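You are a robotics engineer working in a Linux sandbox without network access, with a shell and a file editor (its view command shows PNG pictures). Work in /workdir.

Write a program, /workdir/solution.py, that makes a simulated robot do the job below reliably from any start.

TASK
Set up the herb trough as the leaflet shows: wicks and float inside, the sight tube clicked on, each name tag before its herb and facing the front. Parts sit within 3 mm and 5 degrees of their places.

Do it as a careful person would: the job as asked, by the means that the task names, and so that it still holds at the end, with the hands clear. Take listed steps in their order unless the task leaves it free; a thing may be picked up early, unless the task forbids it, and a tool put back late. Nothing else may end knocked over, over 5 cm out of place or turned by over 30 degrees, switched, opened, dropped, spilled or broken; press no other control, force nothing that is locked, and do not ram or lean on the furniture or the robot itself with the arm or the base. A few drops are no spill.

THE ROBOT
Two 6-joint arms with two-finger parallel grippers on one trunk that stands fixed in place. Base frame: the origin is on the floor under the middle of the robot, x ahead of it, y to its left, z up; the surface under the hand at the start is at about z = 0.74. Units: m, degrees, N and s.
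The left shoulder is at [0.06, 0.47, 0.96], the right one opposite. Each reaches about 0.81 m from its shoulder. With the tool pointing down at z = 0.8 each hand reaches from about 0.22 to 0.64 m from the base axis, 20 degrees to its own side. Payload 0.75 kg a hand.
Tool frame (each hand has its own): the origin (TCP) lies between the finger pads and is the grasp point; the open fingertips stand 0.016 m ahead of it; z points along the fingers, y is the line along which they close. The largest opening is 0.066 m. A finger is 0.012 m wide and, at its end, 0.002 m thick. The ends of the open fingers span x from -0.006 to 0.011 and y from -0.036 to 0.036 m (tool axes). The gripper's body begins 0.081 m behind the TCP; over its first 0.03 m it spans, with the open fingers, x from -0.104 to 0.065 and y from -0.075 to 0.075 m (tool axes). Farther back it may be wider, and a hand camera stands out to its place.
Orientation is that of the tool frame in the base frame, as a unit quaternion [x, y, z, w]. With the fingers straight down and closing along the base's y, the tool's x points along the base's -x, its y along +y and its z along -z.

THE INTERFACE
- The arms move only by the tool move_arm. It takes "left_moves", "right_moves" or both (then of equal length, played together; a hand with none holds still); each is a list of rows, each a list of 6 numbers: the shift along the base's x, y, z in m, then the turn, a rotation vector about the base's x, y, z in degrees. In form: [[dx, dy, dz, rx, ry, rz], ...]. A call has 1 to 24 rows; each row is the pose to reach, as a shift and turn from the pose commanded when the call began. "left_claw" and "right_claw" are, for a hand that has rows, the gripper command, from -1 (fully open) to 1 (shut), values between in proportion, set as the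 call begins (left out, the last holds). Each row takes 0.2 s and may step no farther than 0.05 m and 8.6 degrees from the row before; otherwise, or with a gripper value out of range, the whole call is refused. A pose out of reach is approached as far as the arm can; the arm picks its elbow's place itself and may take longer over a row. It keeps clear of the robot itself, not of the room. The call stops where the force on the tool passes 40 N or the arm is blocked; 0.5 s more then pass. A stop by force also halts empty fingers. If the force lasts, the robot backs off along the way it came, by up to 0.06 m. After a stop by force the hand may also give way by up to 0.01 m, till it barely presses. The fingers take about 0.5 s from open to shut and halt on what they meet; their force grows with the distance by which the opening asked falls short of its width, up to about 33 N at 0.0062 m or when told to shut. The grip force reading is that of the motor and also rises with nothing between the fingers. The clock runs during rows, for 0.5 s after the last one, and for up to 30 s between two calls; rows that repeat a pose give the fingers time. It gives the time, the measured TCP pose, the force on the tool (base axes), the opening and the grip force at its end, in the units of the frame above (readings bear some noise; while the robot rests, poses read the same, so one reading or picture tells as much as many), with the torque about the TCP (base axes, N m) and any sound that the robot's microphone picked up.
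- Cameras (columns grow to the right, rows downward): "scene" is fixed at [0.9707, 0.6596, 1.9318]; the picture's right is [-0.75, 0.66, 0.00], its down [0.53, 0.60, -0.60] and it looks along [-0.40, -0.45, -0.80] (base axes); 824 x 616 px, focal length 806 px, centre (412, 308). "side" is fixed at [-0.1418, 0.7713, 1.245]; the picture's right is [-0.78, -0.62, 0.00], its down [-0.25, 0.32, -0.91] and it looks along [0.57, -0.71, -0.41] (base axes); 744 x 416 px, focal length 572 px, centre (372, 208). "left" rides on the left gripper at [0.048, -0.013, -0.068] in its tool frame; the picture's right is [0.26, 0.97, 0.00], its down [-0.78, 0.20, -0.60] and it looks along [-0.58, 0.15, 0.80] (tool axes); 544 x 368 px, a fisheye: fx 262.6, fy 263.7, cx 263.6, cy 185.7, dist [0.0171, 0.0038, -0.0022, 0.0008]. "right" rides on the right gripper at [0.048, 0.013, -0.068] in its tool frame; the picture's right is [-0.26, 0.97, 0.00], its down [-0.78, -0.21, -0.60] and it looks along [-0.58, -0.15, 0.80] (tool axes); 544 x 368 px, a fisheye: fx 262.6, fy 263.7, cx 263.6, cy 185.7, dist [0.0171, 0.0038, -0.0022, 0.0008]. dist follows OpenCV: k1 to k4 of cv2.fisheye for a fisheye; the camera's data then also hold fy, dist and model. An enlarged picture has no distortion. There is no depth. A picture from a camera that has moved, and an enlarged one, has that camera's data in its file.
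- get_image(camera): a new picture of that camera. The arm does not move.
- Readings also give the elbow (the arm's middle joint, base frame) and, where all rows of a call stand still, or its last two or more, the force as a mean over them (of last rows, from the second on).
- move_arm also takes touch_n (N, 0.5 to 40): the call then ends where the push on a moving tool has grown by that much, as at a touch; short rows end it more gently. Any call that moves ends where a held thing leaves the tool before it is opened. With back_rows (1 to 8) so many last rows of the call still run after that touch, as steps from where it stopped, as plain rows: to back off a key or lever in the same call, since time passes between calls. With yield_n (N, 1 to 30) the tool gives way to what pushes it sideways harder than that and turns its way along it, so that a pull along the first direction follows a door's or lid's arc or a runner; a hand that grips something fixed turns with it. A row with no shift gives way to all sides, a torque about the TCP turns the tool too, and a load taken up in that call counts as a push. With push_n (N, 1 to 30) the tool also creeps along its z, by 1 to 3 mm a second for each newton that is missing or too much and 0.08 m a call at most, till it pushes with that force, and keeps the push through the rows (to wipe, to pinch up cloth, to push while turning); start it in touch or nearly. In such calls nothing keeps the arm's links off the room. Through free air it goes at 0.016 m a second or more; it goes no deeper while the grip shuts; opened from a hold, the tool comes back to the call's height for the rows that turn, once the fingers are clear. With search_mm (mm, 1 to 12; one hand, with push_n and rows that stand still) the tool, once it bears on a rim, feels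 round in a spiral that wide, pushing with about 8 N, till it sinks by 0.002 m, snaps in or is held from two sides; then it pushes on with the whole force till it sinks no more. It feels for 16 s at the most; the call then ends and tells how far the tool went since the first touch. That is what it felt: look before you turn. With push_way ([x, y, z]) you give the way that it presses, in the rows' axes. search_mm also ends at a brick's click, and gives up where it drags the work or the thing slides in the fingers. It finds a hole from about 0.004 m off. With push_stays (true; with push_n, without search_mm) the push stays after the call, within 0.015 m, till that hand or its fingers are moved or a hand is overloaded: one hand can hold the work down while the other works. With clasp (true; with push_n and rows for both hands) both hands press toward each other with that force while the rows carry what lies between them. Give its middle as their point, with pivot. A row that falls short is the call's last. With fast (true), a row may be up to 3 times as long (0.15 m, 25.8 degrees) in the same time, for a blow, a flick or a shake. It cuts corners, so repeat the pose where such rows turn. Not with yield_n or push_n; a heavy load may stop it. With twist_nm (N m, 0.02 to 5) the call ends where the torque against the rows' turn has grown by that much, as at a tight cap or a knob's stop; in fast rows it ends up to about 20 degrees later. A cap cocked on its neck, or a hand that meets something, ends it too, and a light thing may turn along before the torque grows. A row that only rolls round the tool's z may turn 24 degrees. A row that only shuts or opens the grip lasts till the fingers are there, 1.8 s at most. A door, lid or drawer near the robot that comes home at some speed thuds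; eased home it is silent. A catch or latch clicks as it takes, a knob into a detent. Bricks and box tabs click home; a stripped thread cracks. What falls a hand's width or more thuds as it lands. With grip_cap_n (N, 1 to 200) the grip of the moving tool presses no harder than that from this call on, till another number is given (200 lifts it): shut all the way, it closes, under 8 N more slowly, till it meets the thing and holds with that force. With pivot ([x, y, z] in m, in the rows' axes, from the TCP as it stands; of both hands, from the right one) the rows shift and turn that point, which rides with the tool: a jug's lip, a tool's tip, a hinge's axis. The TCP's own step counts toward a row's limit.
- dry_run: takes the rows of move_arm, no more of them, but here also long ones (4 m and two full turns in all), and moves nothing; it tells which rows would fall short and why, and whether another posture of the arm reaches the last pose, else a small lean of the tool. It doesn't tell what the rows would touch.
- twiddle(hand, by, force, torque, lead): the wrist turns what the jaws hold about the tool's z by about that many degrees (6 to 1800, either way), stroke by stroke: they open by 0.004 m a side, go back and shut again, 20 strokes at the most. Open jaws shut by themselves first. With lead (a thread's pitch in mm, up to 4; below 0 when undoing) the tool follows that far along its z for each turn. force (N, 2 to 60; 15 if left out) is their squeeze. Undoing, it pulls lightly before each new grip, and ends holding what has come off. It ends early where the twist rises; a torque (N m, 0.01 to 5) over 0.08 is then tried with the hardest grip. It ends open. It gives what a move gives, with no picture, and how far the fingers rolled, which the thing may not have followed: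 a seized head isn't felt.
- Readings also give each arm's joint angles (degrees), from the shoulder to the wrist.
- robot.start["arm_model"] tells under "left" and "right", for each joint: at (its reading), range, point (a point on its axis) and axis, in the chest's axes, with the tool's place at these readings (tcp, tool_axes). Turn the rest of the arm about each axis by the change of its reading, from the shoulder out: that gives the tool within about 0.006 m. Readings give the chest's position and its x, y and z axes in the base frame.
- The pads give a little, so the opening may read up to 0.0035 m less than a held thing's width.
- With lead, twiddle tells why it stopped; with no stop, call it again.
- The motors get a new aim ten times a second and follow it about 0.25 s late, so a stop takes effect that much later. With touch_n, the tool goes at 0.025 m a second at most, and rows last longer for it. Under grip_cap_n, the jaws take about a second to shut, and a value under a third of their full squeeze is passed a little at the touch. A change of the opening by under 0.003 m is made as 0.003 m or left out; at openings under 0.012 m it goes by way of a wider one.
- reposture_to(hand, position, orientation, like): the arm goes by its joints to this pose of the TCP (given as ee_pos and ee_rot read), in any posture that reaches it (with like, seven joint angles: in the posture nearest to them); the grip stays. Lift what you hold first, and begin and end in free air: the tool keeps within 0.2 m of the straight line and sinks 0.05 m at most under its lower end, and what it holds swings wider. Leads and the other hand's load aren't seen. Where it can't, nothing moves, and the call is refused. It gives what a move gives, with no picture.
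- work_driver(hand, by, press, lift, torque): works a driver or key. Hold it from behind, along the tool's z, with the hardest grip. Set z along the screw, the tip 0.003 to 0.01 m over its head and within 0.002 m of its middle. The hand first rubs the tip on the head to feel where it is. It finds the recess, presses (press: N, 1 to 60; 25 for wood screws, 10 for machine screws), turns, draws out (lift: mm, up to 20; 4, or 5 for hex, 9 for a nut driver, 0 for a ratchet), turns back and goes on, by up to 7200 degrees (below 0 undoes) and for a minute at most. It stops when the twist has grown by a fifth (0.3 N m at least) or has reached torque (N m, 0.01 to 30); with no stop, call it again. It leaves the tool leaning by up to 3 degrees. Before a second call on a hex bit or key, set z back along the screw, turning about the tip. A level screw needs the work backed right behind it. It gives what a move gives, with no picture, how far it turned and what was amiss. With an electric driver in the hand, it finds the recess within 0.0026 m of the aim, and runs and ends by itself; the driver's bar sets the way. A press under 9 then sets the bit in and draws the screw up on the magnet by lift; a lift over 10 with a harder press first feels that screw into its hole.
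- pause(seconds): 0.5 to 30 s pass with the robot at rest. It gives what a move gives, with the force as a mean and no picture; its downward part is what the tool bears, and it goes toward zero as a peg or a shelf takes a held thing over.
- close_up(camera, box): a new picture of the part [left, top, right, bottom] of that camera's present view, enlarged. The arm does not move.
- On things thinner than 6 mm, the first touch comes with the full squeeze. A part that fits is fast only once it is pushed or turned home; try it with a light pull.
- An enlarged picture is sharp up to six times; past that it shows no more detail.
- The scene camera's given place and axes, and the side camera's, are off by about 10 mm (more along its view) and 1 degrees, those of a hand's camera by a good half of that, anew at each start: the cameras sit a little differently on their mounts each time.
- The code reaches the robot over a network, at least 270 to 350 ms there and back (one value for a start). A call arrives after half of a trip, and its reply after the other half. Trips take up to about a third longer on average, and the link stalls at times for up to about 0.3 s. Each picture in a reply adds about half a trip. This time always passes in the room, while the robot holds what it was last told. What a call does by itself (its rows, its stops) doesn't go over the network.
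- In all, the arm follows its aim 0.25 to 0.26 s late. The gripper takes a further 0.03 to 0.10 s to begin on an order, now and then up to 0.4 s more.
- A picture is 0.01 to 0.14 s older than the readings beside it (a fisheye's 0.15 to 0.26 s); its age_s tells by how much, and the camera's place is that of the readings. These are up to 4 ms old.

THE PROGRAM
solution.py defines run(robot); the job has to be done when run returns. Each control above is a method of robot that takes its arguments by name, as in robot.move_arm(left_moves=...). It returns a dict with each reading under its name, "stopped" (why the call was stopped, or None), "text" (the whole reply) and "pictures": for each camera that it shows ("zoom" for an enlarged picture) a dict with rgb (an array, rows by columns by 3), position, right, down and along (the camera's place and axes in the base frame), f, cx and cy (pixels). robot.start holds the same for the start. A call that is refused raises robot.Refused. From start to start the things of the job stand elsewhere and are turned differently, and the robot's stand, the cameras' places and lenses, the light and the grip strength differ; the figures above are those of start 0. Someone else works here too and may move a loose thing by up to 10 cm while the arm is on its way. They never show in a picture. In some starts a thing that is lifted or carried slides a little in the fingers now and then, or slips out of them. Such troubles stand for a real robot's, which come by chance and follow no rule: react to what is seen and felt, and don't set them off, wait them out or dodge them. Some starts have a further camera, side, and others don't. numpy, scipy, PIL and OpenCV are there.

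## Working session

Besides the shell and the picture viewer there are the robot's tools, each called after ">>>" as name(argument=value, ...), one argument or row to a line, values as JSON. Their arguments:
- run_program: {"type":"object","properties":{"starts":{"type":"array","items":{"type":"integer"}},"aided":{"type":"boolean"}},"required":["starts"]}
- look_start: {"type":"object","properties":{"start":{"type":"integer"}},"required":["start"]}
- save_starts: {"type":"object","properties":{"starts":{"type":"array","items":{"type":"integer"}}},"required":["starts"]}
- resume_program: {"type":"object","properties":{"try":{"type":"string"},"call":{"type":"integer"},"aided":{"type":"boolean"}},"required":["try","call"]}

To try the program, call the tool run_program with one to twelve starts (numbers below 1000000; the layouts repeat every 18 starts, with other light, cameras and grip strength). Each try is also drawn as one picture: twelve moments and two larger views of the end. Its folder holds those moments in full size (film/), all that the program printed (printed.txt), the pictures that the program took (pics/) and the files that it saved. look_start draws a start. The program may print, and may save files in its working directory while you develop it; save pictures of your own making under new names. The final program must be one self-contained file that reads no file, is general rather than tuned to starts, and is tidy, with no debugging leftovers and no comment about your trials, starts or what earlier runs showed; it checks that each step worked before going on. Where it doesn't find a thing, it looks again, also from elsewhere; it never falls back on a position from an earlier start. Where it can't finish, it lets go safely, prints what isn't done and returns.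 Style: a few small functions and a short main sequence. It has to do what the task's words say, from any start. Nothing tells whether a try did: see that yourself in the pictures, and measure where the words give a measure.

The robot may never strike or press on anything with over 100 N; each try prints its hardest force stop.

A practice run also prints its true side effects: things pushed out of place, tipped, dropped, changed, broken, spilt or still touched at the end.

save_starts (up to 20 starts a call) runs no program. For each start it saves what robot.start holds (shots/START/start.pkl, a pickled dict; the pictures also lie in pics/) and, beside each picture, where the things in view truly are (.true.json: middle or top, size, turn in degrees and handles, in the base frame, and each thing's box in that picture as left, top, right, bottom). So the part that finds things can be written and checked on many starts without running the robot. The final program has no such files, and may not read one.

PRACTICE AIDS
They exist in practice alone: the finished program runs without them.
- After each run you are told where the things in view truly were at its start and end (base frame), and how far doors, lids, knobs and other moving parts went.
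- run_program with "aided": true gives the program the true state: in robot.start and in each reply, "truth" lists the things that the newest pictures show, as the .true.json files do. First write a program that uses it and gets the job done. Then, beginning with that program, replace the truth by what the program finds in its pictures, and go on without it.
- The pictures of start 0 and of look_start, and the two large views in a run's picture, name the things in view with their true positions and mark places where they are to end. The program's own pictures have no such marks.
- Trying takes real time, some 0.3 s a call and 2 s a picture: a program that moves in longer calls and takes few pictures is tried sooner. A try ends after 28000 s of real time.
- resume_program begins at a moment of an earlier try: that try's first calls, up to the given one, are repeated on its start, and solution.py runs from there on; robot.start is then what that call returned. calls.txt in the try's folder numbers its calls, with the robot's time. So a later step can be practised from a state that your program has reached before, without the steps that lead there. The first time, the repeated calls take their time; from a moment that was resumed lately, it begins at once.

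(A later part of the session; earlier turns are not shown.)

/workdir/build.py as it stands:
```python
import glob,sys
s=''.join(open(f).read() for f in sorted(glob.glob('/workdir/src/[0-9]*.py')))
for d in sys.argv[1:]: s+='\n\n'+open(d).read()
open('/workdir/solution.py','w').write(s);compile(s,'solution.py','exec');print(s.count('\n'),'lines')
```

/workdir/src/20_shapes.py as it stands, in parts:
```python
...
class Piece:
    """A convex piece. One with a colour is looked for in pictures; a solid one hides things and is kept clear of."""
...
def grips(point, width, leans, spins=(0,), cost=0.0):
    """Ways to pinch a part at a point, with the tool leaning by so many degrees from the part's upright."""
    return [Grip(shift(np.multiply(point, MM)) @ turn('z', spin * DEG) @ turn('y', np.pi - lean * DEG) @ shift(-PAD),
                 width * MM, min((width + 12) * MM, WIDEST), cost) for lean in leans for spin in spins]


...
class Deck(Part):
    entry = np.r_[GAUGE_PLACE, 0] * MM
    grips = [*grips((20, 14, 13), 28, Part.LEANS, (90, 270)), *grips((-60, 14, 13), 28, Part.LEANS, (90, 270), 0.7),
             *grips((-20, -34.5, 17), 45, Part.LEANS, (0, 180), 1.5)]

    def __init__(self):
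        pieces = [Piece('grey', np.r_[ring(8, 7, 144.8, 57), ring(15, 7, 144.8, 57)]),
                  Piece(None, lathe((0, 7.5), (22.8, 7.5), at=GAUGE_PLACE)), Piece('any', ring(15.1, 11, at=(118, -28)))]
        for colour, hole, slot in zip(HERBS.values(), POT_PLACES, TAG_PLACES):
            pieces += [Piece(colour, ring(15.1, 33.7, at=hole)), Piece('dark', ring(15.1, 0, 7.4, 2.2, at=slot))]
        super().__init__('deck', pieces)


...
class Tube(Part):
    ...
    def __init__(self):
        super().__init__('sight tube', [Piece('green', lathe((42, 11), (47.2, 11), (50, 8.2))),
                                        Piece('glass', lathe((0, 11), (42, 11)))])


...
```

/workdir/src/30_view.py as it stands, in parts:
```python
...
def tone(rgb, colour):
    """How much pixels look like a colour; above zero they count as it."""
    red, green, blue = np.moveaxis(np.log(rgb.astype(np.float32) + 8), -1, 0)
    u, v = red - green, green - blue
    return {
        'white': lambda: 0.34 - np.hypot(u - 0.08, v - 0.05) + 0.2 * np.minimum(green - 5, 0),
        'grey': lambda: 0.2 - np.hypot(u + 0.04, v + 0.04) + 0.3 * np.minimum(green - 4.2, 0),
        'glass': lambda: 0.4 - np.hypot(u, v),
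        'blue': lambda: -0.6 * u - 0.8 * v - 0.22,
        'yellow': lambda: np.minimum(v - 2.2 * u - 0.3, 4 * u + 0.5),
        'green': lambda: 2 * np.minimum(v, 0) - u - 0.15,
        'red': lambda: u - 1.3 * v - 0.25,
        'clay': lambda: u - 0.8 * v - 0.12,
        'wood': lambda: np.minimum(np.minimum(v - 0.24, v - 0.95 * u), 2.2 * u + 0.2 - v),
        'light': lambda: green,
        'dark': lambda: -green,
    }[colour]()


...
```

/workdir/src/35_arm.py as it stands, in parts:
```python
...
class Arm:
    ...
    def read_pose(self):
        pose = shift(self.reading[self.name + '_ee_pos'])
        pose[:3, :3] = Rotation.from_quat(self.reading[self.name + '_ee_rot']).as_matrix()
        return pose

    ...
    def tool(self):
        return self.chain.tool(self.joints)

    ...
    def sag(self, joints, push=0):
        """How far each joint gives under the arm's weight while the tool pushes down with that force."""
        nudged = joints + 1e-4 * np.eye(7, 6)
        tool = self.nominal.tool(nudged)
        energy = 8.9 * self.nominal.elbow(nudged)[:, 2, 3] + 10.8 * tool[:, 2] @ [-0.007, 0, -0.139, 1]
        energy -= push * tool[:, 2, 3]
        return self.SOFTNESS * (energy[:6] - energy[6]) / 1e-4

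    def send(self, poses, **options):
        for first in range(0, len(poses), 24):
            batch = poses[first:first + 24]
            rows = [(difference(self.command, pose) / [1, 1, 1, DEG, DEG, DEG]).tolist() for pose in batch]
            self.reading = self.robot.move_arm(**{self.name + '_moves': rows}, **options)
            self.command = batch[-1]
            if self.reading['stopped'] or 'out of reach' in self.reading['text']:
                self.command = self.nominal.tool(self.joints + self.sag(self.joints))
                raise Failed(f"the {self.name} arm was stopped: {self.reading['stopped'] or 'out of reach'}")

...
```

```bash
cd /workdir && cat fake.py rec.py draw.py off.py par.sh rtext.py mont.py; ls runs; ls runs/008_start3 runs/008_start3/film; cat runs/008_start3/log.txt | head -150
```

```text
# dev only: runs solution.py's logic against a kinematic stand-in after replaying a recorded survey
import sys,os,pickle,time,numpy as np
os.environ['OPENBLAS_NUM_THREADS']='1'
sys.path.insert(0,'/workdir')
from rec import Replay,End
G={'__name__':'sol'};exec(compile(open('/workdir/solution.py').read(),'/workdir/solution.py','exec'),G);globals().update({k:v for k,v in G.items() if k[0]!='_'})
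class Fake:
    class Refused(Exception): pass
    def __init__(s,d,trouble=0):
        s.R=Replay(d);s.start=s.R.start;s.n=0;s.t=0;s.N=sorted(s.R.files)[27]+1;s.cmd={};s.true=None;s.held={};s.rng=np.random.default_rng(trouble);s.trouble=trouble;s.gap={'left':.066,'right':.066}
        s.arms=[Arm(s,n) for n in('left','right')];s.r=dict(s.start);s.cmd={a.name:a.command for a in s.arms};s.pic=s.R.get(s.N-1)['pictures']['zoom'];s.d=d;s.cal(s.arms,[])
    def cal(s,arms,V):
        for a,(c,m,rm) in zip(arms,pickle.load(open(s.d+'/cal.pkl','rb'))): a.chain=Chain(a.shoulder);a.chain.__dict__=c;a.mount=m;a.read_mount=rm
        for v in V: v.locate()
    def views(s,arms):
        V=[];old=[a.reading for a in arms]
        for n,(name,k,r) in enumerate(s.R.L[:s.N]):
            for a in arms:
                if a.name+'_moves' in k: a.reading=r
                if k.get('camera')==a.name: V.append(View(a,s.R.get(n)['pictures']['zoom']))
        for a,r in zip(arms,old): a.reading=r
        return V
    def move_arm(s,**k):
        s.n+=1
        if s.true is None and 'b' in G['_D']: s.true={p:p.pose for p in G['_D']['b'].parts if p.pose is not None}
        for a in s.arms:
            if a.name+'_moves' not in k: continue
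            rows=np.array(k[a.name+'_moves']);d=np.diff(np.r_[0*rows[:1],rows],axis=0);assert len(rows)<=24 and norm(d[:,:3]).max()<=.05;s.t+=.2*len(rows)+.9
            s.cmd[a.name]=moved(s.cmd[a.name],rows[-1]*[1,1,1,DEG,DEG,DEG]);q=a.nominal.joints(s.cmd[a.name]);q=q-a.sag(q-a.sag(q));q=np.clip(a.joints,q-a.FRICTION,q+a.FRICTION)
            if a.name in s.held:
                p,H=s.held[a.name];T=a.chain.tool(q)@H;fl=G['_D'].get('floor')
                e=None if fl is None else apply(fl,p.middle)-apply(T,p.middle)
                if fl is not None and norm(e[:2])<.01 and e[2]>0: q=a.chain.joints(shift(e[2]*Z)@a.chain.tool(q)) if e[2]<.002 else a.chain.joints(shift((apply(fl,p.middle)-apply(s.true[p],p.middle))*Z)@a.tool)
                s.true[p]=a.chain.tool(q)@H
                if s.trouble and s.rng.random()<.01: print('  [slip]',p.name);s.true[p]=shift(s.rng.uniform(-.02,.02,3)*[1,1,0])@s.origin;del s.held[a.name];s.gap[a.name]=0
            T=a.chain.tool(q)
            if a.name+'_claw' in k:
                g=(1-k[a.name+'_claw'])/2*.066;assert -1e-9<=g<=.0661
                if g<.001 and a.name not in s.held:
                    for p,P in s.true.items():
                        for gr in getattr(p,'grips',[]):
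                            if (abs(P@p.symmetries@gr.tool-T)*[1,1,1,20]).max((1,2)).min()<.08: s.held[a.name]=(p,inv(T)@P);s.gap[a.name]=gr.width-.001;s.origin=P
                    if a.name not in s.held: s.gap[a.name]=0
                elif g>=.001: s.held.pop(a.name,None);s.gap[a.name]=g
            T=a.nominal.tool(q);s.r={**s.r,a.name+'_ee_pos':T[:3,3],a.name+'_ee_rot':Rotation.from_matrix(T[:3,:3]).as_quat(),a.name+'_finger_gap':s.gap[a.name],'text':'click'};a.reading=s.r
        return s.r
    def close_up(s,camera,box):
        s.n+=1
        a=[a for a in s.arms if a.name==camera][0];C=a.read_pose()@a.read_mount;L=a.lens;c=np.array([L['cx'],L['cy']]);b=(np.reshape(box,(2,2))-c)/L['f'];b=np.tan(b);f=544/(b[1]-b[0]).max()
        return {'pictures':{'zoom':dict(rgb=s.pic['rgb'],position=C[:3,3],right=C[:3,0],down=C[:3,1],along=C[:3,2],f=f,cx=-b[0,0]*f,cy=-b[0,1]*f)}}
def patch(F):
    real={k:G[k] for k in('fit','seek','find')}
    def mk(name,reach):
        def f(part,views,others,*a,**k):
            if F.true is None: return real[name](part,views,others,*a,**k)
            if part not in F.true: return .1
            C=F.true[part]@part.symmetries;old=part.pose;T=C[abs(C-(np.eye(4) if old is None else old)).sum((1,2)).argmin()]
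            if name!='find' and norm((T-old)[:3,3])>reach: return .1
            part.pose=T;n=sum(len(outline(part,v,others)[0]) for v in views)
            if n<8: part.pose=None if name=='find' else old
            return .9*min(1,n/14)
        G[name]=f
    mk('fit',.005);mk('seek',.015);mk('find',9)
if __name__=='__main__':
    a=sys.argv[1].split(':');d=os.path.abspath(a[0] if '/' in a[0] else f'runs/006_start{a[0]}');o='/tmp/fake_'+d.split('start')[-1];os.makedirs(o,exist_ok=True);os.chdir(o);F=Fake(d,int(a[1]) if a[1:] else 0);patch(F)
    G['calibrate']=F.cal;sv=Bench.survey;Bench.survey=lambda b,*a:F.views(b.arms) if F.true is None else sv(b,*a)
    G['overlay']=lambda *a:np.zeros((2,2,3),np.uint8)
    G['run'](F);print(sys.argv[1],'calls',F.n,'sim %.0f cpu %.0f'%(F.t,time.process_time()))
# dev only: records every call of a run so that it can be replayed offline
import pickle,time,glob,cv2,numpy as np
class Rec:
    def __init__(s,robot):
        s._r=robot;s.start=robot.start;s.Refused=robot.Refused;s.f=open('rec.pkl','wb');s.n=0;s.put('start',{},robot.start);s.t=0
    def put(s,name,k,r):
        r=dict(r);r['pictures']={c:{**p,'rgb':cv2.imencode('.png',p['rgb'],[cv2.IMWRITE_PNG_COMPRESSION,1])[1] if name=='start' else None} for c,p in r.get('pictures',{}).items()}
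        pickle.dump((name,k,r),s.f);s.f.flush()
    def __getattr__(s,name):
        def call(**k):
            r=getattr(s._r,name)(**k);s.n+=1;s.put(name,k,r);s.t=r.get('time_s',s.t);s.last=r;return r
        return call
def records(d):
    f=open(d+'/rec.pkl','rb');L=[]
    try:
        while True: L.append(pickle.load(f))
    except (EOFError,pickle.UnpicklingError): return L
class End(BaseException): pass
class Replay:
    class Refused(Exception): pass
    def __init__(s,d):
        s.d=d;s.L=records(d);s.n=0;s.start=s.L[0][2];s.t=0
        s.files=dict(zip([n for n,e in enumerate(s.L) if e[0]=='close_up'],sorted(glob.glob(d+'/pics/*_zoom.png'),key=lambda f:int(f.split('/')[-1].split('_')[0]))))
        for p in s.start['pictures'].values(): p['rgb']=cv2.imdecode(p['rgb'],1)
    def get(s,n):
        r=dict(s.L[n][2]);r['pictures']={c:{**p,'rgb':cv2.imread(s.files[n])[...,::-1].copy()} for c,p in r['pictures'].items()};return r
    def __getattr__(s,name):
        def call(**k):
            s.n+=1
            if s.n>=len(s.L) or s.L[s.n][0]!=name: raise End(s.n)
            r=s.get(s.n);s.t=r.get('time_s',s.t);s.last=r;return r
        return call
def crop(v,P,half,size=400,gamma=1):
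    """view re-aimed at the point P, half = half width in m at that point"""
    import copy
    w=copy.copy(v);z=unit(P-v.eye);x=unit(np.cross(v.pose[:3,1],z));w.pose=v.pose.copy();w.pose[:3,:3]=np.c_[x,np.cross(z,x),z]
    w.focal=size/2/half*norm(P-v.eye);w.centre=np.array([size/2-.5]*2)
    px=np.stack(np.meshgrid(np.arange(size),np.arange(size)),-1).astype(float)
    m=v.pixels(w.rays(px)@w.pose[:3,:3].T+v.eye).astype(np.float32)
    w.rgb=(255*(cv2.remap(v.rgb,m,None,cv2.INTER_CUBIC)/255)**gamma).astype(np.uint8);return w
def line(w,P,col=(0,255,0),closed=False):
    cv2.polylines(w.rgb,[np.clip(w.pixels(P)*16,-1e6,1e6).round().astype(np.int32)],closed,col,1,cv2.LINE_AA,4)
def dots(w,P,col=(0,255,0),r=1):
    for p in w.pixels(np.atleast_2d(P)):
        if abs(p).max()<1e4: cv2.circle(w.rgb,tuple(int(x) for x in (p*16).round()),int(r*16),col,-1,cv2.LINE_AA,4)
def show(part,v,others=(),size=190,k=1.4):
    w=crop(v,apply(part.pose,part.middle),part.radius*k,size);P,N,C=outline(part,v,list(others))
    if len(P):
        sl,m,c,b=nearest_edges(part,v,P,N,C,1.2*MM);ok=(abs(m)<2.5*b)&(c>.4);P=apply(part.pose,P)
        if ok.any(): dots(w,P[ok],(0,255,0),.7)
        if (~ok).any(): dots(w,P[~ok],(0,0,255),.7)
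    return w.rgb

def overlay(part,v,others=()):
    import copy
    w=copy.copy(v);w.rgb=np.ascontiguousarray(v.rgb).copy();P,N,C=outline(part,v,list(others))
    if len(P):
        sl,m,c,b=nearest_edges(part,v,P,N,C,1.2*MM);ok=(abs(m)<2.5*b)&(c>.4);P=apply(part.pose,P)
        if ok.any(): dots(w,P[ok],(0,255,0),1.5)
        if (~ok).any(): dots(w,P[~ok],(0,0,255),1.5)
    return w.rgb
# offline helpers
import glob,pickle,sys,time,os
os.environ['OPENBLAS_NUM_THREADS']='1'
for _f in sorted(glob.glob('/workdir/src/[0-9]*.py')): exec(compile(open(_f).read(),_f,'exec'))
from mont import mont
np.set_printoptions(precision=2,suppress=True,linewidth=220)
class FakeArm:
    def __init__(s,name,start):
        s.name=name;s.shoulder=np.array([.06,.47 if name=='left' else -.47,.96]);s.nominal=Chain(s.shoulder);s.chain=Chain(s.shoulder);s.r=start
        s.read_mount=inv(s.read_pose())@reported_camera(start['pictures'][name]);s.mount=s.read_mount
    @property
    def gap(s): return s.r[s.name+'_finger_gap']
    def read_pose(s):
        T=shift(s.r[s.name+'_ee_pos']);T[:3,:3]=Rotation.from_quat(s.r[s.name+'_ee_rot']).as_matrix();return T
def load5(s):
    L=pickle.load(open(f'/workdir/runs/005_start{s}/log.pkl','rb'))
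    arms={h:FakeArm(h,L['start']) for h in('left','right')};V=[]
    for p in L['pics']:
        if p['cam'] in arms:
            arms[p['cam']].r=p['r'];v=View(arms[p['cam']],p['pic']);v.tag=p['tag'];V.append(v)
    return list(arms.values()),V,L['start']['truth']
def load5c(s):
    arms,V,tr=load5(s)
    for a,(c,m,rm) in zip(arms,pickle.load(open(f'/workdir/data/cal{s}.pkl','rb'))): a.chain.__dict__=c;a.mount=m;a.read_mount=rm
    for v in V: v.locate()
    return arms,V,tr
exec(open('/workdir/draw.py').read())
from rec import Replay,End,records
def load6(d):
    R=Replay(d);arms=[Arm(R,n) for n in('left','right')];V=[]
    for n,(name,k,r) in enumerate(R.L):
        for a in arms:
            if a.name+'_moves' in k: a.reading=r
            if k.get('camera')==a.name and len(V)<28: V.append(View(a,R.get(n)['pictures']['zoom']))
    if not os.path.exists(d+'/cal.pkl'):
        calibrate(arms,V);pickle.dump([(a.chain.__dict__,a.mount,a.read_mount) for a in arms],open(d+'/cal.pkl','wb'))
    for a,(c,m,rm) in zip(arms,pickle.load(open(d+'/cal.pkl','rb'))): a.chain=Chain(a.shoulder);a.chain.__dict__=c;a.mount=m;a.read_mount=rm
    for v in V: v.locate()
    return arms,V,R.start.get('truth')
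def DEBUG(*a): pass
def all_parts(): return [Trough(),Deck(),*map(Pot,HERBS),*map(Tag,HERBS),Float(),Tube(),Wick(),Wick(),Wick()]
def found(s):
    P=all_parts()
    for p,T in zip(P,pickle.load(open(f'/workdir/data/found{s}.pkl','rb'))): p.pose=T
    return P
def load_views(d,ns):
    R=Replay(d);arms=[Arm(R,n) for n in('left','right')];V={}
    for a,(c,m,rm) in zip(arms,pickle.load(open(d+'/cal.pkl','rb'))): a.chain=Chain(a.shoulder);a.chain.__dict__=c;a.mount=m;a.read_mount=rm
    for n,(name,k,r) in enumerate(R.L):
        for a in arms:
            if a.name+'_moves' in k: a.reading=r
            if k.get('camera')==a.name and n in ns: g=R.get(n);V[n]=View(a,g['pictures']['zoom']);V[n].truth=g.get('truth');V[n].box=k['box'];V[n].arm_tool=a.tool
    return [V[n] for n in ns]
#!/bin/bash
# par.sh script args... : runs the script on each arg, two at a time
s=$1; shift; printf '%s\n' "$@" | xargs -P2 -n1 timeout 500 python3 $s 2>&1
import sys
from rec import records
L=records(sys.argv[1])
for n in sys.argv[2:]: print(n,L[int(n)][0],{k:(v if 'moves' not in k else len(v)) for k,v in L[int(n)][1].items()},' / '.join(l for l in L[int(n)][2]['text'].split('\n') if not l.startswith(('left_','right_','chest','time_s'))))
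import sys,numpy as np,cv2
from PIL import Image
def mont(ims,cols,out,w=None,labels=None):
    ims=[np.array(Image.open(i).convert('RGB')) if isinstance(i,str) else i for i in ims]
    if w: ims=[cv2.resize(i,(w,int(i.shape[0]*w/i.shape[1])),interpolation=cv2.INTER_AREA if w<i.shape[1] else cv2.INTER_CUBIC) for i in ims]
    H=max(i.shape[0] for i in ims);W=max(i.shape[1] for i in ims)
    rows=-(-len(ims)//cols)
    M=np.zeros((rows*H,cols*W,3),np.uint8)
    for k,i in enumerate(ims):
        M[k//cols*H:k//cols*H+i.shape[0],k%cols*W:k%cols*W+i.shape[1]]=i
        if labels: cv2.putText(M,str(labels[k]),(k%cols*W+3,k//cols*H+14),0,0.5,(0,255,255),1)
    Image.fromarray(M).save(out)
if __name__=='__main__':
    mont(sys.argv[4:],int(sys.argv[2]),sys.argv[1],int(sys.argv[3]) or None,[s.split('/')[-1][:-4] for s in sys.argv[4:]])
002_start16
003_start0
003_start3
004_start16
005_start1
005_start10
005_start16
005_start17
005_start5
005_start8
006_start0
006_start1
006_start2
006_start3
006_start4
006_start5
006_start6
006_start7
006_start8
007_start3
007_start8
008_start3
008_start8
009_start3
runs/008_start3:
cal.pkl
calls.txt
dbg
film
film.png
log.txt
pics
printed.txt
rec.pkl
solution.py

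runs/008_start3/film:
00_0s.png
01_23s.png
02_44s.png
03_68s.png
04_90s.png
05_136s.png
06_161s.png
07_201s.png
08_242s.png
09_302s.png
10_352s.png
11_434s.png
#60 109s find trough 0.90 [ 0.436 -0.015  0.778]
#60 109s find deck 0.98 [0.409 0.368 0.768]
#60 109s find basil pot 0.91 [ 0.551 -0.481  0.797]
#60 109s find chives pot 0.98 [ 0.292 -0.011  0.797]
#60 109s find sage pot 0.99 [ 0.292 -0.407  0.806]
#60 109s find basil tag 0.99 [ 0.515 -0.261  0.77 ]
#60 109s find chives tag 0.99 [ 0.409 -0.265  0.769]
#60 109s find sage tag 0.96 [ 0.305 -0.269  0.77 ]
#60 109s find float 0.97 [0.462 0.255 0.793]
#60 109s find sight tube 0.90 [0.539 0.248 0.774]
#60 109s find wick 0.97 [0.344 0.151 0.761]
#60 109s find wick 0.95 [0.239 0.076 0.761]
#60 109s find wick 0.95 [0.58  0.285 0.77 ]
#60 109s plan wick 1.0 [('l', 12, 0, [0.452, 0.084, 0.745])] cpu 24
#62 136s   confirm wick 0.96 (-0.6 -0.1 -0.0|0.0 -0.0 0.4)
#65 142s   grip gap 10.5 33.0
#67 143s   hold wick 0.91 (1.1 -0.3 0.2|0.3 0.9 0.0)
#69 147s   hold wick 0.91 (0.3 -0.0 -0.2|0.0 0.1 -0.0)
#69 147s   confirm trough 0.97 (0.1 -0.4 -0.2|-0.0 -0.0 0.2)
#71 150s   hold wick 0.91 (0.2 -0.1 -0.2|0.1 0.3 -0.0)
#71 150s   confirm trough 0.98 (-0.1 0.1 -0.0|0.0 -0.0 -0.2)
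#79 161s   above (-0.6 -1.4 12.3|-0.4 0.1 0.0) [ 6. -7. -0.] 
#80 162s   down (-1.3 -0.2 3.9|-0.2 0.4 0.0) [ 1. -2.  2.] 
#81 164s   down (-0.9 -0.4 0.5|-0.3 0.2 0.1) [ 2. -0.  9.] 
#85 170s   confirm wick 0.67 (0.1 -0.3 -0.0|0.0 -0.0 0.6)
#85 170s plan wick 1.0 [('l', 12, -11, [0.45, 0.004, 0.746])] cpu 25
#88 178s   confirm wick 0.96 (-0.1 0.3 0.0|-0.0 -0.0 0.7)
#94 188s   grip gap 10.5 33.0
#96 190s   hold wick 0.90 (-0.3 -0.7 0.1|0.6 -0.1 0.1)
#98 194s   hold wick 0.90 (-0.2 0.1 0.1|-0.0 -0.7 0.0)
#98 194s   confirm trough 0.94 (0.2 0.6 0.5|-0.3 0.1 -0.1)
#100 197s   hold wick 0.90 (0.0 0.0 -0.0|0.1 -0.0 0.0)
#100 197s   confirm trough 0.98 (0.0 0.3 -0.5|0.2 -0.0 0.4)
#103 201s   above (-0.4 -0.1 12.9|0.0 0.1 -0.1) [ 6. -9. -3.] 
#104 203s   down (0.4 -0.7 6.4|-0.4 -0.2 -0.1) [ 2. -2.  3.] 
#105 204s   down (0.6 -0.6 -0.6|-0.3 -0.2 -0.2) [ 3. -5.  8.] 
#109 210s   confirm wick 0.84 (-0.3 -0.3 0.0|0.1 0.0 1.0)
#109 210s plan wick 1.0 [('r', 12, 5, [0.449, -0.075, 0.747])] cpu 25
#113 225s   confirm wick 0.96 (-0.1 -0.0 0.0|-0.0 -0.0 -0.4)
#117 232s   grip gap 10.5 33.3
#119 234s   hold wick 0.91 (-0.1 0.1 -0.0|-0.1 0.1 0.0)
#121 239s   hold wick 0.91 (0.3 0.1 -0.1|-0.1 0.2 0.0)
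#121 239s   confirm trough 0.88 (-0.9 -0.2 0.1|-0.0 -0.1 -0.1)
#123 242s   hold wick 0.91 (0.1 0.0 -0.4|-0.0 0.4 -0.0)
#123 242s   confirm trough 0.90 (-0.5 0.1 0.3|-0.1 -0.0 0.1)
#124 244s   above (-0.0 0.1 14.5|0.2 -0.1 -0.2) [-1. -1.  2.] 
#125 245s   down (-0.1 0.8 7.3|0.2 -0.2 -0.1) [1. 2. 3.] 
#126 247s   down (-0.3 -0.2 -1.2|0.0 -0.1 -0.4) [2. 1. 3.] 
#130 252s   confirm wick 0.76 (-0.3 -0.4 -0.0|0.1 -0.0 -0.1)
#130 252s plan float 1.5 [('l', 4, 41, [0.455, -0.133, 0.748])] cpu 26
#134 264s   confirm float 0.95 (0.3 0.7 -0.1|-0.0 0.0 0.6)
#136 269s   grip gap 3.8 33.1
#138 270s   hold float 0.95 (0.4 0.1 1.0|-0.3 -0.1 0.1)
#141 278s   hold float 0.92 (2.0 0.1 0.5|0.0 0.5 -0.1)
#141 278s   confirm trough 0.88 (-0.9 2.0 -0.1|0.0 -0.0 -0.2)
#143 281s   hold float 0.95 (0.0 0.0 0.0|-0.0 0.1 0.0)
#143 281s   confirm trough 0.72 (-1.2 1.8 -0.2|0.2 0.0 -0.2)
#146 285s   above (-0.4 -0.0 13.9|-0.0 0.3 0.2) [-5.  8.  3.] 
#147 287s   down (1.7 -2.4 10.0|-0.6 -0.1 0.4) [ 0. -1.  3.] 
#148 288s   down (0.4 -2.3 -1.1|-0.4 0.1 0.1) [-4.  5.  2.] 
#152 294s   confirm float 0.91 (-0.8 -2.1 0.0|0.0 -0.0 0.2)
#152 294s plan deck 1.2 [('l', 28, -20, [0.432, -0.01, 0.801])] cpu 26
#154 300s   confirm deck 0.99 (-0.6 0.0 -0.5|0.0 0.1 0.1)
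#158 307s   grip gap 29.7 33.5
#158 307s plan sight tube 1.0 [('l', 22, 0, [0.524, 0.4, 0.771])] cpu 26
#160 312s   confirm sight tube 0.89 (-0.6 -0.8 0.2|-0.0 0.0 0.8)
#163 318s   grip gap 21.0 32.7
#165 319s   hold sight tube 0.91 (0.0 -0.2 -0.6|-0.1 -0.4 -0.0)
#167 323s   hold sight tube 0.47 (0.0 0.0 -0.2|-0.0 0.0 0.0)
#167 323s   confirm deck 0.98 (0.1 0.8 -0.1|-0.1 0.0 -0.5)
#169 325s   hold sight tube 0.44 (1.2 -0.0 -0.4|-0.1 1.2 0.0)
#169 325s   confirm deck 0.98 (-0.0 0.3 0.0|-0.1 -0.0 -0.1)
#170 326s   above (-0.3 -0.6 21.5|-0.0 0.1 0.1) [ 8. -1.  0.] 
#171 328s   down (-0.5 -0.6 13.3|-0.1 -0.1 0.0) [ 1. -0.  3.] 
#172 331s   down (3.0 -0.3 -1.7|-0.3 -1.0 0.2) [ 3.  1. 18.] 
#176 336s   confirm sight tube 0.35 (3.5 0.5 0.2|-0.0 0.0 -0.3)
#176 336s plan basil pot 2.0 [('r', 58, 0, [0.24, 0.06, 0.74]), ('l', 58, 0, [0.308, 0.376, 0.735])] cpu 27
#179 346s   confirm basil pot 0.88 (-0.4 -0.5 0.1|0.0 -0.0 -0.1)
#181 350s   grip gap 56.7 33.0
#183 352s   hold basil pot 0.94 (-0.0 0.1 -0.4|-0.1 -0.3 0.0)
#186 360s   hold basil pot 0.94 (0.1 0.1 -0.2|-0.1 0.1 -0.0)
#188 362s   hold basil pot 0.94 (0.1 0.0 -0.1|-0.1 0.1 -0.0)
#196 372s   above (0.3 0.6 3.5|0.3 -0.1 0.0) [ 3.  7. -1.] 
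#197 374s   down (-0.3 -0.2 0.1|0.2 -0.0 -0.1) [-0. -0.  6.] 
#201 379s   confirm basil pot 0.95 (-0.5 -0.3 0.1|0.0 -0.0 -0.0)
#201 379s plan basil pot 1.0 [('l', 58, 0, [0.308, 0.376, 0.735])] cpu 29
#205 394s   confirm basil pot 0.90 (-0.1 -0.4 0.1|-0.0 0.0 0.0)
#210 403s   grip gap 57.0 32.5
#212 404s   hold basil pot 0.94 (0.7 -0.3 -0.2|0.0 -0.1 0.0)
#214 410s   hold basil pot 0.71 (0.2 -0.1 -0.1|0.1 0.3 0.0)
#214 410s   confirm deck 0.97 (3.3 0.2 -0.1|-0.0 -0.0 -0.1)
#216 412s   hold basil pot 0.77 (0.2 0.0 -0.2|-0.0 0.2 -0.0)
#216 412s   confirm deck 0.98 (0.1 0.3 -0.1|-0.0 -0.1 -0.0)
#217 413s   above (0.2 0.1 39.8|-0.1 -0.1 0.1) [2. 0. 2.] 
#218 415s   down (-0.8 0.6 31.9|-0.1 0.1 0.1) [ 2. -1.  3.] 
#219 417s plan chives pot 1.1 [('l', 58, -15, [0.391, 0.382, 0.735])] cpu 32
#219 417s plan sage pot 2.0 [('r', 58, 0, [0.24, 0.06, 0.74]), ('l', 58, 0, [0.471, 0.388, 0.735])] cpu 34
#222 426s   confirm sage pot 0.93 (-0.2 -0.4 0.1|-0.0 -0.0 -0.0)
#225 432s   grip gap 57.0 32.9
```

View /workdir/start0/pics/000_scene.png

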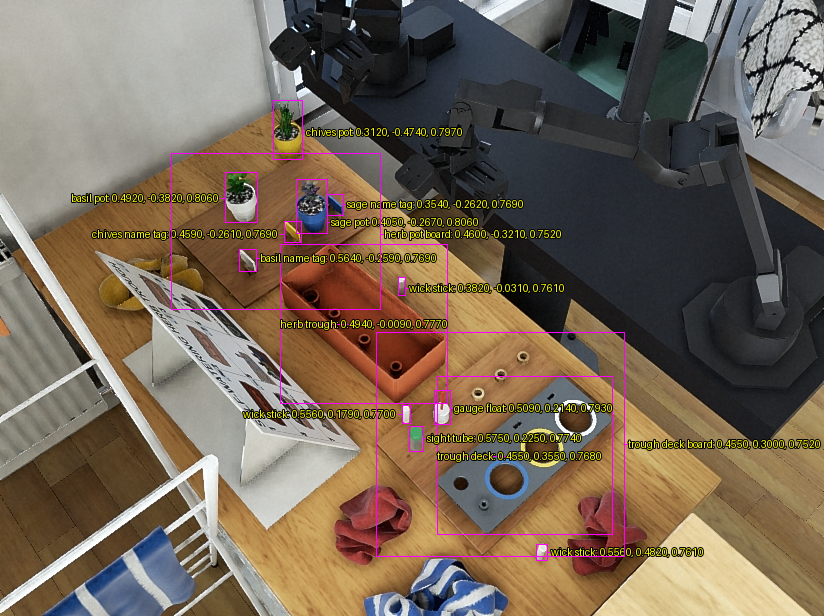

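```bash
cd /workdir && python3 - <<'E'
import re
def sub(f,a,b,n=1):
    s=open(f).read();assert a in s,(f,a);open(f,'w').write(s.replace(a,b) if n==0 else s.replace(a,b,n))
f='src/20_shapes.py'
sub(f,"min((width + 12) * MM, WIDEST), cost) for lean in leans for spin in spins]","min((width + 12) * MM, WIDEST), cost + min((lean - 5) / 40, 1.1, key=abs) ** 4)\n            for lean in leans for spin in spins]")
sub(f,"(20, 14, 13), 28,","(20, 14, 13), 31,");sub(f,"(-60, 14, 13), 28,","(-60, 14, 13), 31,")
sub(f,"Piece('glass',","Piece('any',")
sub('src/30_view.py',"        'glass': lambda: 0.4 - np.hypot(u, v),\n","")
sub('src/35_arm.py',"                self.command = self.nominal.tool(self.joints + self.sag(self.joints))\n","                self.command = self.read_pose()\n")
E
cat > ed.py <<'E'
def sub(f,a,b,n=1):
    f=f if '/' in f or f.endswith('.py') else __import__('glob').glob('/workdir/src/'+f+'*.py')[0]
    s=open(f).read();assert a in s,(f,a);assert n==0 or s.count(a)==1,(f,a,s.count(a));open(f,'w').write(s.replace(a,b))
E
python3 build.py dev_log.py; ls runs/008_start3/dbg | head -80; python3 mont.py v/a.png 3 544 runs/008_start3/dbg/{069_confirm,141_confirm,143_confirm,154_confirm,167_hold,214_hold}.jpg
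```

```text
1272 lines
062_confirm.jpg
067_hold.jpg
069_confirm.jpg
069_hold.jpg
071_confirm.jpg
071_hold.jpg
085_confirm.jpg
088_confirm.jpg
096_hold.jpg
098_confirm.jpg
098_hold.jpg
100_confirm.jpg
100_hold.jpg
109_confirm.jpg
113_confirm.jpg
119_hold.jpg
121_confirm.jpg
121_hold.jpg
123_confirm.jpg
123_hold.jpg
130_confirm.jpg
134_confirm.jpg
138_hold.jpg
141_confirm.jpg
141_hold.jpg
143_confirm.jpg
143_hold.jpg
152_confirm.jpg
154_confirm.jpg
160_confirm.jpg
165_hold.jpg
167_confirm.jpg
167_hold.jpg
169_confirm.jpg
169_hold.jpg
176_confirm.jpg
179_confirm.jpg
183_hold.jpg
186_hold.jpg
188_hold.jpg
201_confirm.jpg
205_confirm.jpg
212_hold.jpg
214_confirm.jpg
214_hold.jpg
216_confirm.jpg
216_hold.jpg
222_confirm.jpg
```

View /workdir/v/a.png

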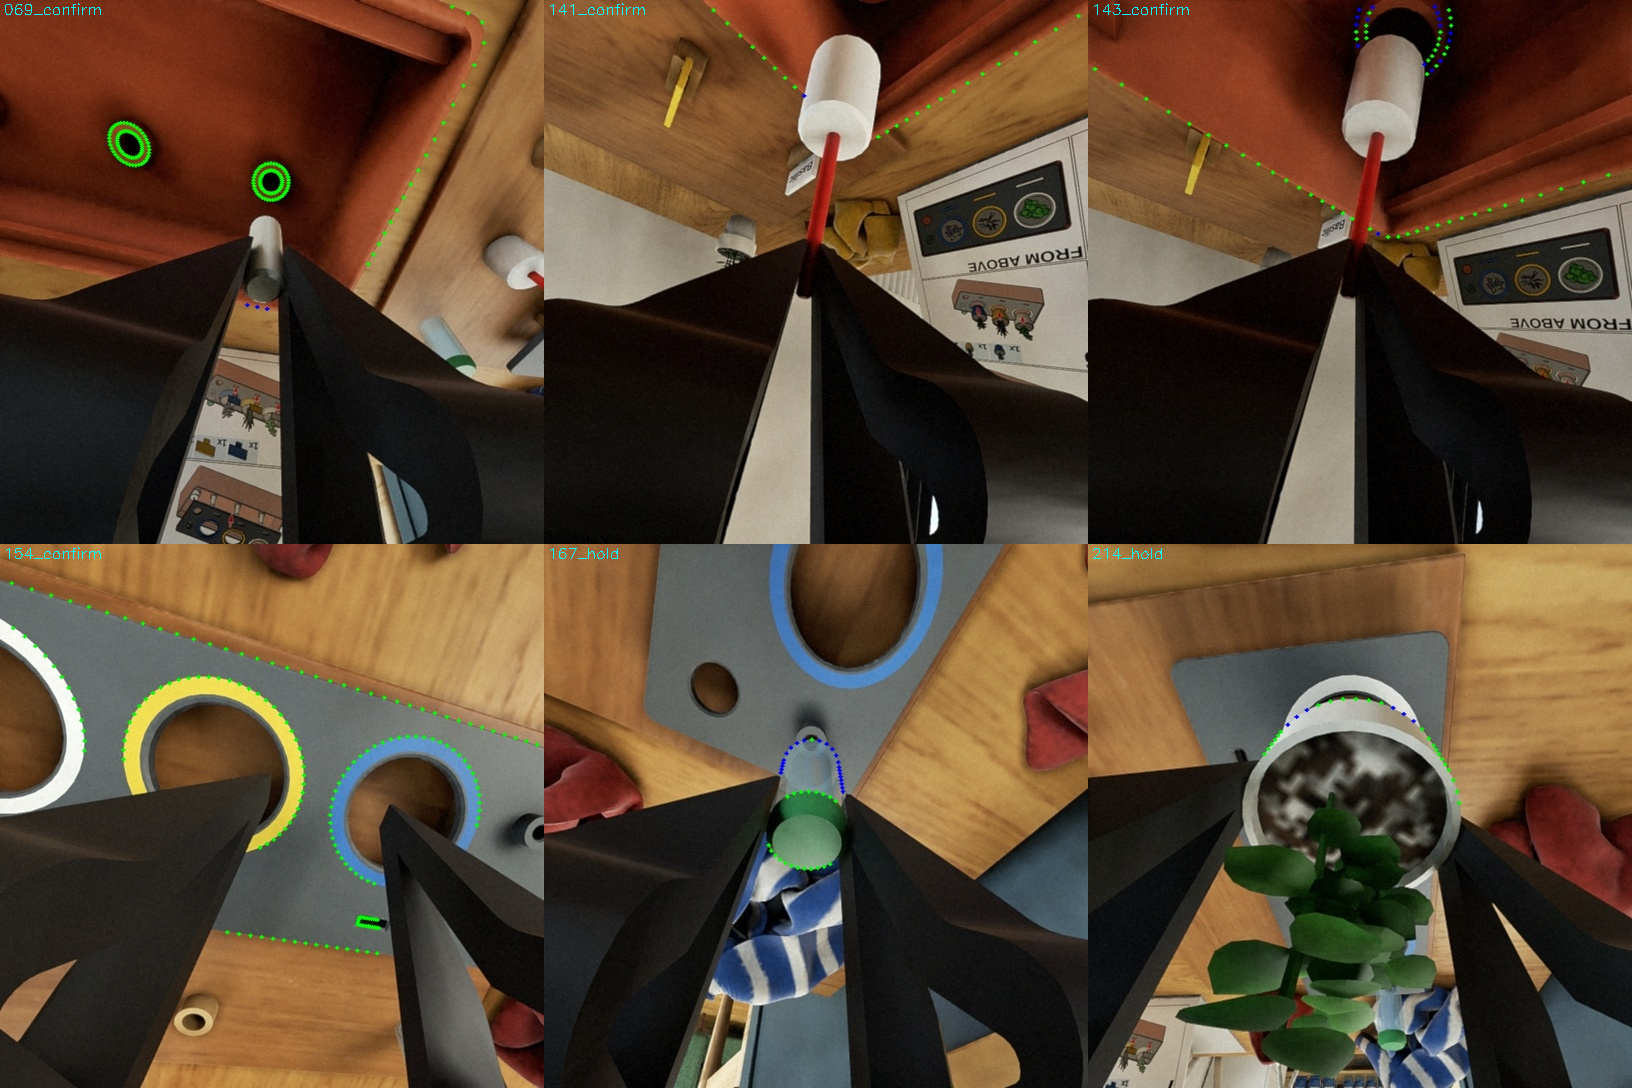

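>>> run_program(
  starts=[3,8,0],
  aided=true,
)

```text
start 3: the program ran to its end; ended at 651 s after 360 calls; force stops 0; side effects: none; picture: runs/010_start3/film.png
truly, at the start (base frame, m): herb trough middle [0.437, -0.016, 0.777], turned -92.0 degrees; trough deck middle [0.413, 0.368, 0.768], turned 4.0 degrees; basil pot middle [0.548, -0.483, 0.797], turned -158.0 degrees; basil name tag middle [0.513, -0.262, 0.769], turned -88.0 degrees; wick stick middle [0.24, 0.077, 0.761], turned -113.0 degrees; chives pot middle [0.293, -0.01, 0.797], turned -57.0 degrees; chives name tag middle [0.408, -0.265, 0.769], turned -88.0 degrees; wick stick middle [0.346, 0.151, 0.761], turned -4.0 degrees; sage pot middle [0.29, -0.406, 0.806], turned 160.0 degrees; sage name tag middle [0.303, -0.268, 0.769], turned -88.0 degrees; wick stick middle [0.583, 0.283, 0.77], turned -93.0 degrees; gauge float middle [0.465, 0.254, 0.793], turned -141.0 degrees; sight tube middle [0.542, 0.246, 0.774], turned 94.0 degrees; herb pot board middle [0.41, -0.325, 0.752], turned -88.0 degrees; trough deck board middle [0.417, 0.313, 0.752], turned -86.0 degrees; herb trough leaflet middle [0.715, -0.03, 0.873], turned -89.0 degrees
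truly, at the end (base frame, m): herb trough middle [0.436, -0.014, 0.777], turned -92.0 degrees; trough deck middle [0.437, -0.015, 0.809], turned -92.0 degrees; basil pot middle [0.454, 0.085, 0.834], turned 16.0 degrees; basil name tag middle [0.4, 0.087, 0.818], turned 88.0 degrees; wick stick middle [0.448, -0.075, 0.766], turned 171.0 degrees; chives pot middle [0.453, 0.005, 0.834], turned 150.0 degrees; chives name tag middle [0.397, 0.006, 0.818], turned 88.0 degrees; wick stick middle [0.451, 0.005, 0.766], turned -2.0 degrees; sage pot middle [0.449, -0.076, 0.834], turned -136.0 degrees; sage name tag middle [0.395, -0.074, 0.818], turned -92.0 degrees; wick stick middle [0.454, 0.085, 0.766], turned -105.0 degrees; gauge float middle [0.455, -0.134, 0.789], turned -43.0 degrees; sight tube middle [0.45, -0.146, 0.84], turned 92.0 degrees; herb pot board middle [0.41, -0.325, 0.752], turned -88.0 degrees; red sock middle [0.408, 0.526, 0.759], its own corners (two of the hem, then the upper outer ends) [[0.484, 0.537, 0.747], [0.381, 0.544, 0.741], [0.399, 0.513, 0.741], [0.396, 0.466, 0.743]], the middle of its top edge [0.433, 0.539, 0.797], 34% lying open; herb trough leaflet middle [0.715, -0.03, 0.873], turned -89.0 degrees

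start 8: the program ran to its end; ended at 559 s after 321 calls; force stops 0; side effects: none; picture: runs/010_start8/film.png
truly, at the start (base frame, m): herb trough middle [0.444, -0.053, 0.777], turned -90.0 degrees; trough deck middle [0.405, 0.305, 0.768], turned 0.0 degrees; basil pot middle [0.481, -0.474, 0.806], turned 0.0 degrees; basil name tag middle [0.508, -0.326, 0.769], turned -94.0 degrees; wick stick middle [0.289, -0.089, 0.761], turned -27.0 degrees; chives pot middle [0.347, -0.356, 0.806], turned -93.0 degrees; chives name tag middle [0.403, -0.318, 0.769], turned -94.0 degrees; wick stick middle [0.57, 0.061, 0.761], turned 111.0 degrees; sage pot middle [0.305, -0.545, 0.797], turned 74.0 degrees; sage name tag middle [0.299, -0.311, 0.769], turned -94.0 degrees; wick stick middle [0.304, -0.045, 0.761], turned 25.0 degrees; gauge float middle [0.455, 0.175, 0.793], turned 90.0 degrees; sight tube middle [0.512, 0.183, 0.774], turned -85.0 degrees; herb pot board middle [0.399, -0.378, 0.752], turned -94.0 degrees; trough deck board middle [0.405, 0.25, 0.752], turned -90.0 degrees; herb trough leaflet middle [0.705, -0.045, 0.873], turned -90.0 degrees
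truly, at the end (base frame, m): herb trough middle [0.444, -0.052, 0.777], turned -90.0 degrees; trough deck middle [0.443, -0.053, 0.809], turned -90.0 degrees; basil pot middle [0.481, -0.474, 0.806], turned 0.0 degrees; basil name tag middle [0.408, 0.046, 0.831], turned -91.0 degrees; wick stick middle [0.459, -0.112, 0.766], turned -26.0 degrees; chives pot middle [0.347, -0.356, 0.806], turned -93.0 degrees; chives name tag middle [0.403, -0.034, 0.818], turned 90.0 degrees; wick stick middle [0.458, 0.048, 0.766], turned -174.0 degrees; sage pot middle [0.305, -0.545, 0.797], turned 74.0 degrees; sage name tag middle [0.403, -0.114, 0.818], turned 90.0 degrees; wick stick middle [0.457, -0.033, 0.766], turned -179.0 degrees; gauge float middle [0.466, -0.171, 0.789], turned -14.0 degrees; sight tube middle [0.471, -0.184, 0.84], turned 166.0 degrees; herb pot board middle [0.399, -0.378, 0.752], turned -94.0 degrees; red sock middle [0.408, 0.475, 0.759], its own corners (two of the hem, then the upper outer ends) [[0.485, 0.487, 0.747], [0.381, 0.494, 0.741], [0.399, 0.462, 0.741], [0.396, 0.416, 0.743]], the middle of its top edge [0.433, 0.489, 0.797], 34% lying open; herb trough leaflet middle [0.705, -0.045, 0.873], turned -90.0 degrees
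no free way was found for the right arm
no free way was found for the right arm
no free way was found for the right arm

start 0: the program ran to its end; ended at 564 s after 322 calls; force stops 0; side effects: none; picture: runs/010_start0/film.png
truly, at the start (base frame, m): herb trough middle [0.494, -0.009, 0.777], turned -87.0 degrees; trough deck middle [0.455, 0.355, 0.768], turned 0.0 degrees; basil pot middle [0.492, -0.382, 0.806], turned -18.0 degrees; basil name tag middle [0.564, -0.259, 0.769], turned -89.0 degrees; wick stick middle [0.382, -0.031, 0.761], turned 120.0 degrees; chives pot middle [0.312, -0.474, 0.797], turned -28.0 degrees; chives name tag middle [0.459, -0.261, 0.769], turned -89.0 degrees; wick stick middle [0.556, 0.482, 0.761], turned 31.0 degrees; sage pot middle [0.405, -0.267, 0.806], turned 90.0 degrees; sage name tag middle [0.354, -0.262, 0.769], turned -89.0 degrees; wick stick middle [0.556, 0.179, 0.77], turned 42.0 degrees; gauge float middle [0.509, 0.214, 0.793], turned -15.0 degrees; sight tube middle [0.575, 0.225, 0.774], turned 90.0 degrees; herb pot board middle [0.46, -0.321, 0.752], turned -89.0 degrees; trough deck board middle [0.455, 0.3, 0.752], turned -90.0 degrees
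truly, at the end (base frame, m): herb trough middle [0.494, -0.008, 0.777], turned -86.0 degrees; trough deck middle [0.496, -0.009, 0.809], turned -86.0 degrees; basil pot middle [0.492, -0.382, 0.806], turned -18.0 degrees; basil name tag middle [0.449, 0.088, 0.818], turned -86.0 degrees; wick stick middle [0.512, -0.067, 0.766], turned 56.0 degrees; chives pot middle [0.312, -0.474, 0.797], turned -28.0 degrees; chives name tag middle [0.454, 0.008, 0.818], turned 94.0 degrees; wick stick middle [0.502, 0.092, 0.766], turned -150.0 degrees; sage pot middle [0.406, -0.267, 0.806], turned 89.0 degrees; sage name tag middle [0.459, -0.071, 0.818], turned 93.0 degrees; wick stick middle [0.507, 0.013, 0.766], turned 123.0 degrees; gauge float middle [0.524, -0.125, 0.789], turned 78.0 degrees; sight tube middle [0.525, -0.125, 0.838], turned 154.0 degrees; herb pot board middle [0.46, -0.32, 0.752], turned -89.0 degrees; herb trough leaflet middle [0.746, -0.037, 0.873], turned -89.0 degrees; red sock middle [0.458, 0.526, 0.759], its own corners (two of the hem, then the upper outer ends) [[0.534, 0.537, 0.747], [0.431, 0.544, 0.741], [0.449, 0.513, 0.741], [0.446, 0.466, 0.743]], the middle of its top edge [0.483, 0.539, 0.797], 34% lying open
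no free way was found for the right arm
no free way was found for the right arm
no free way was found for the right arm
```

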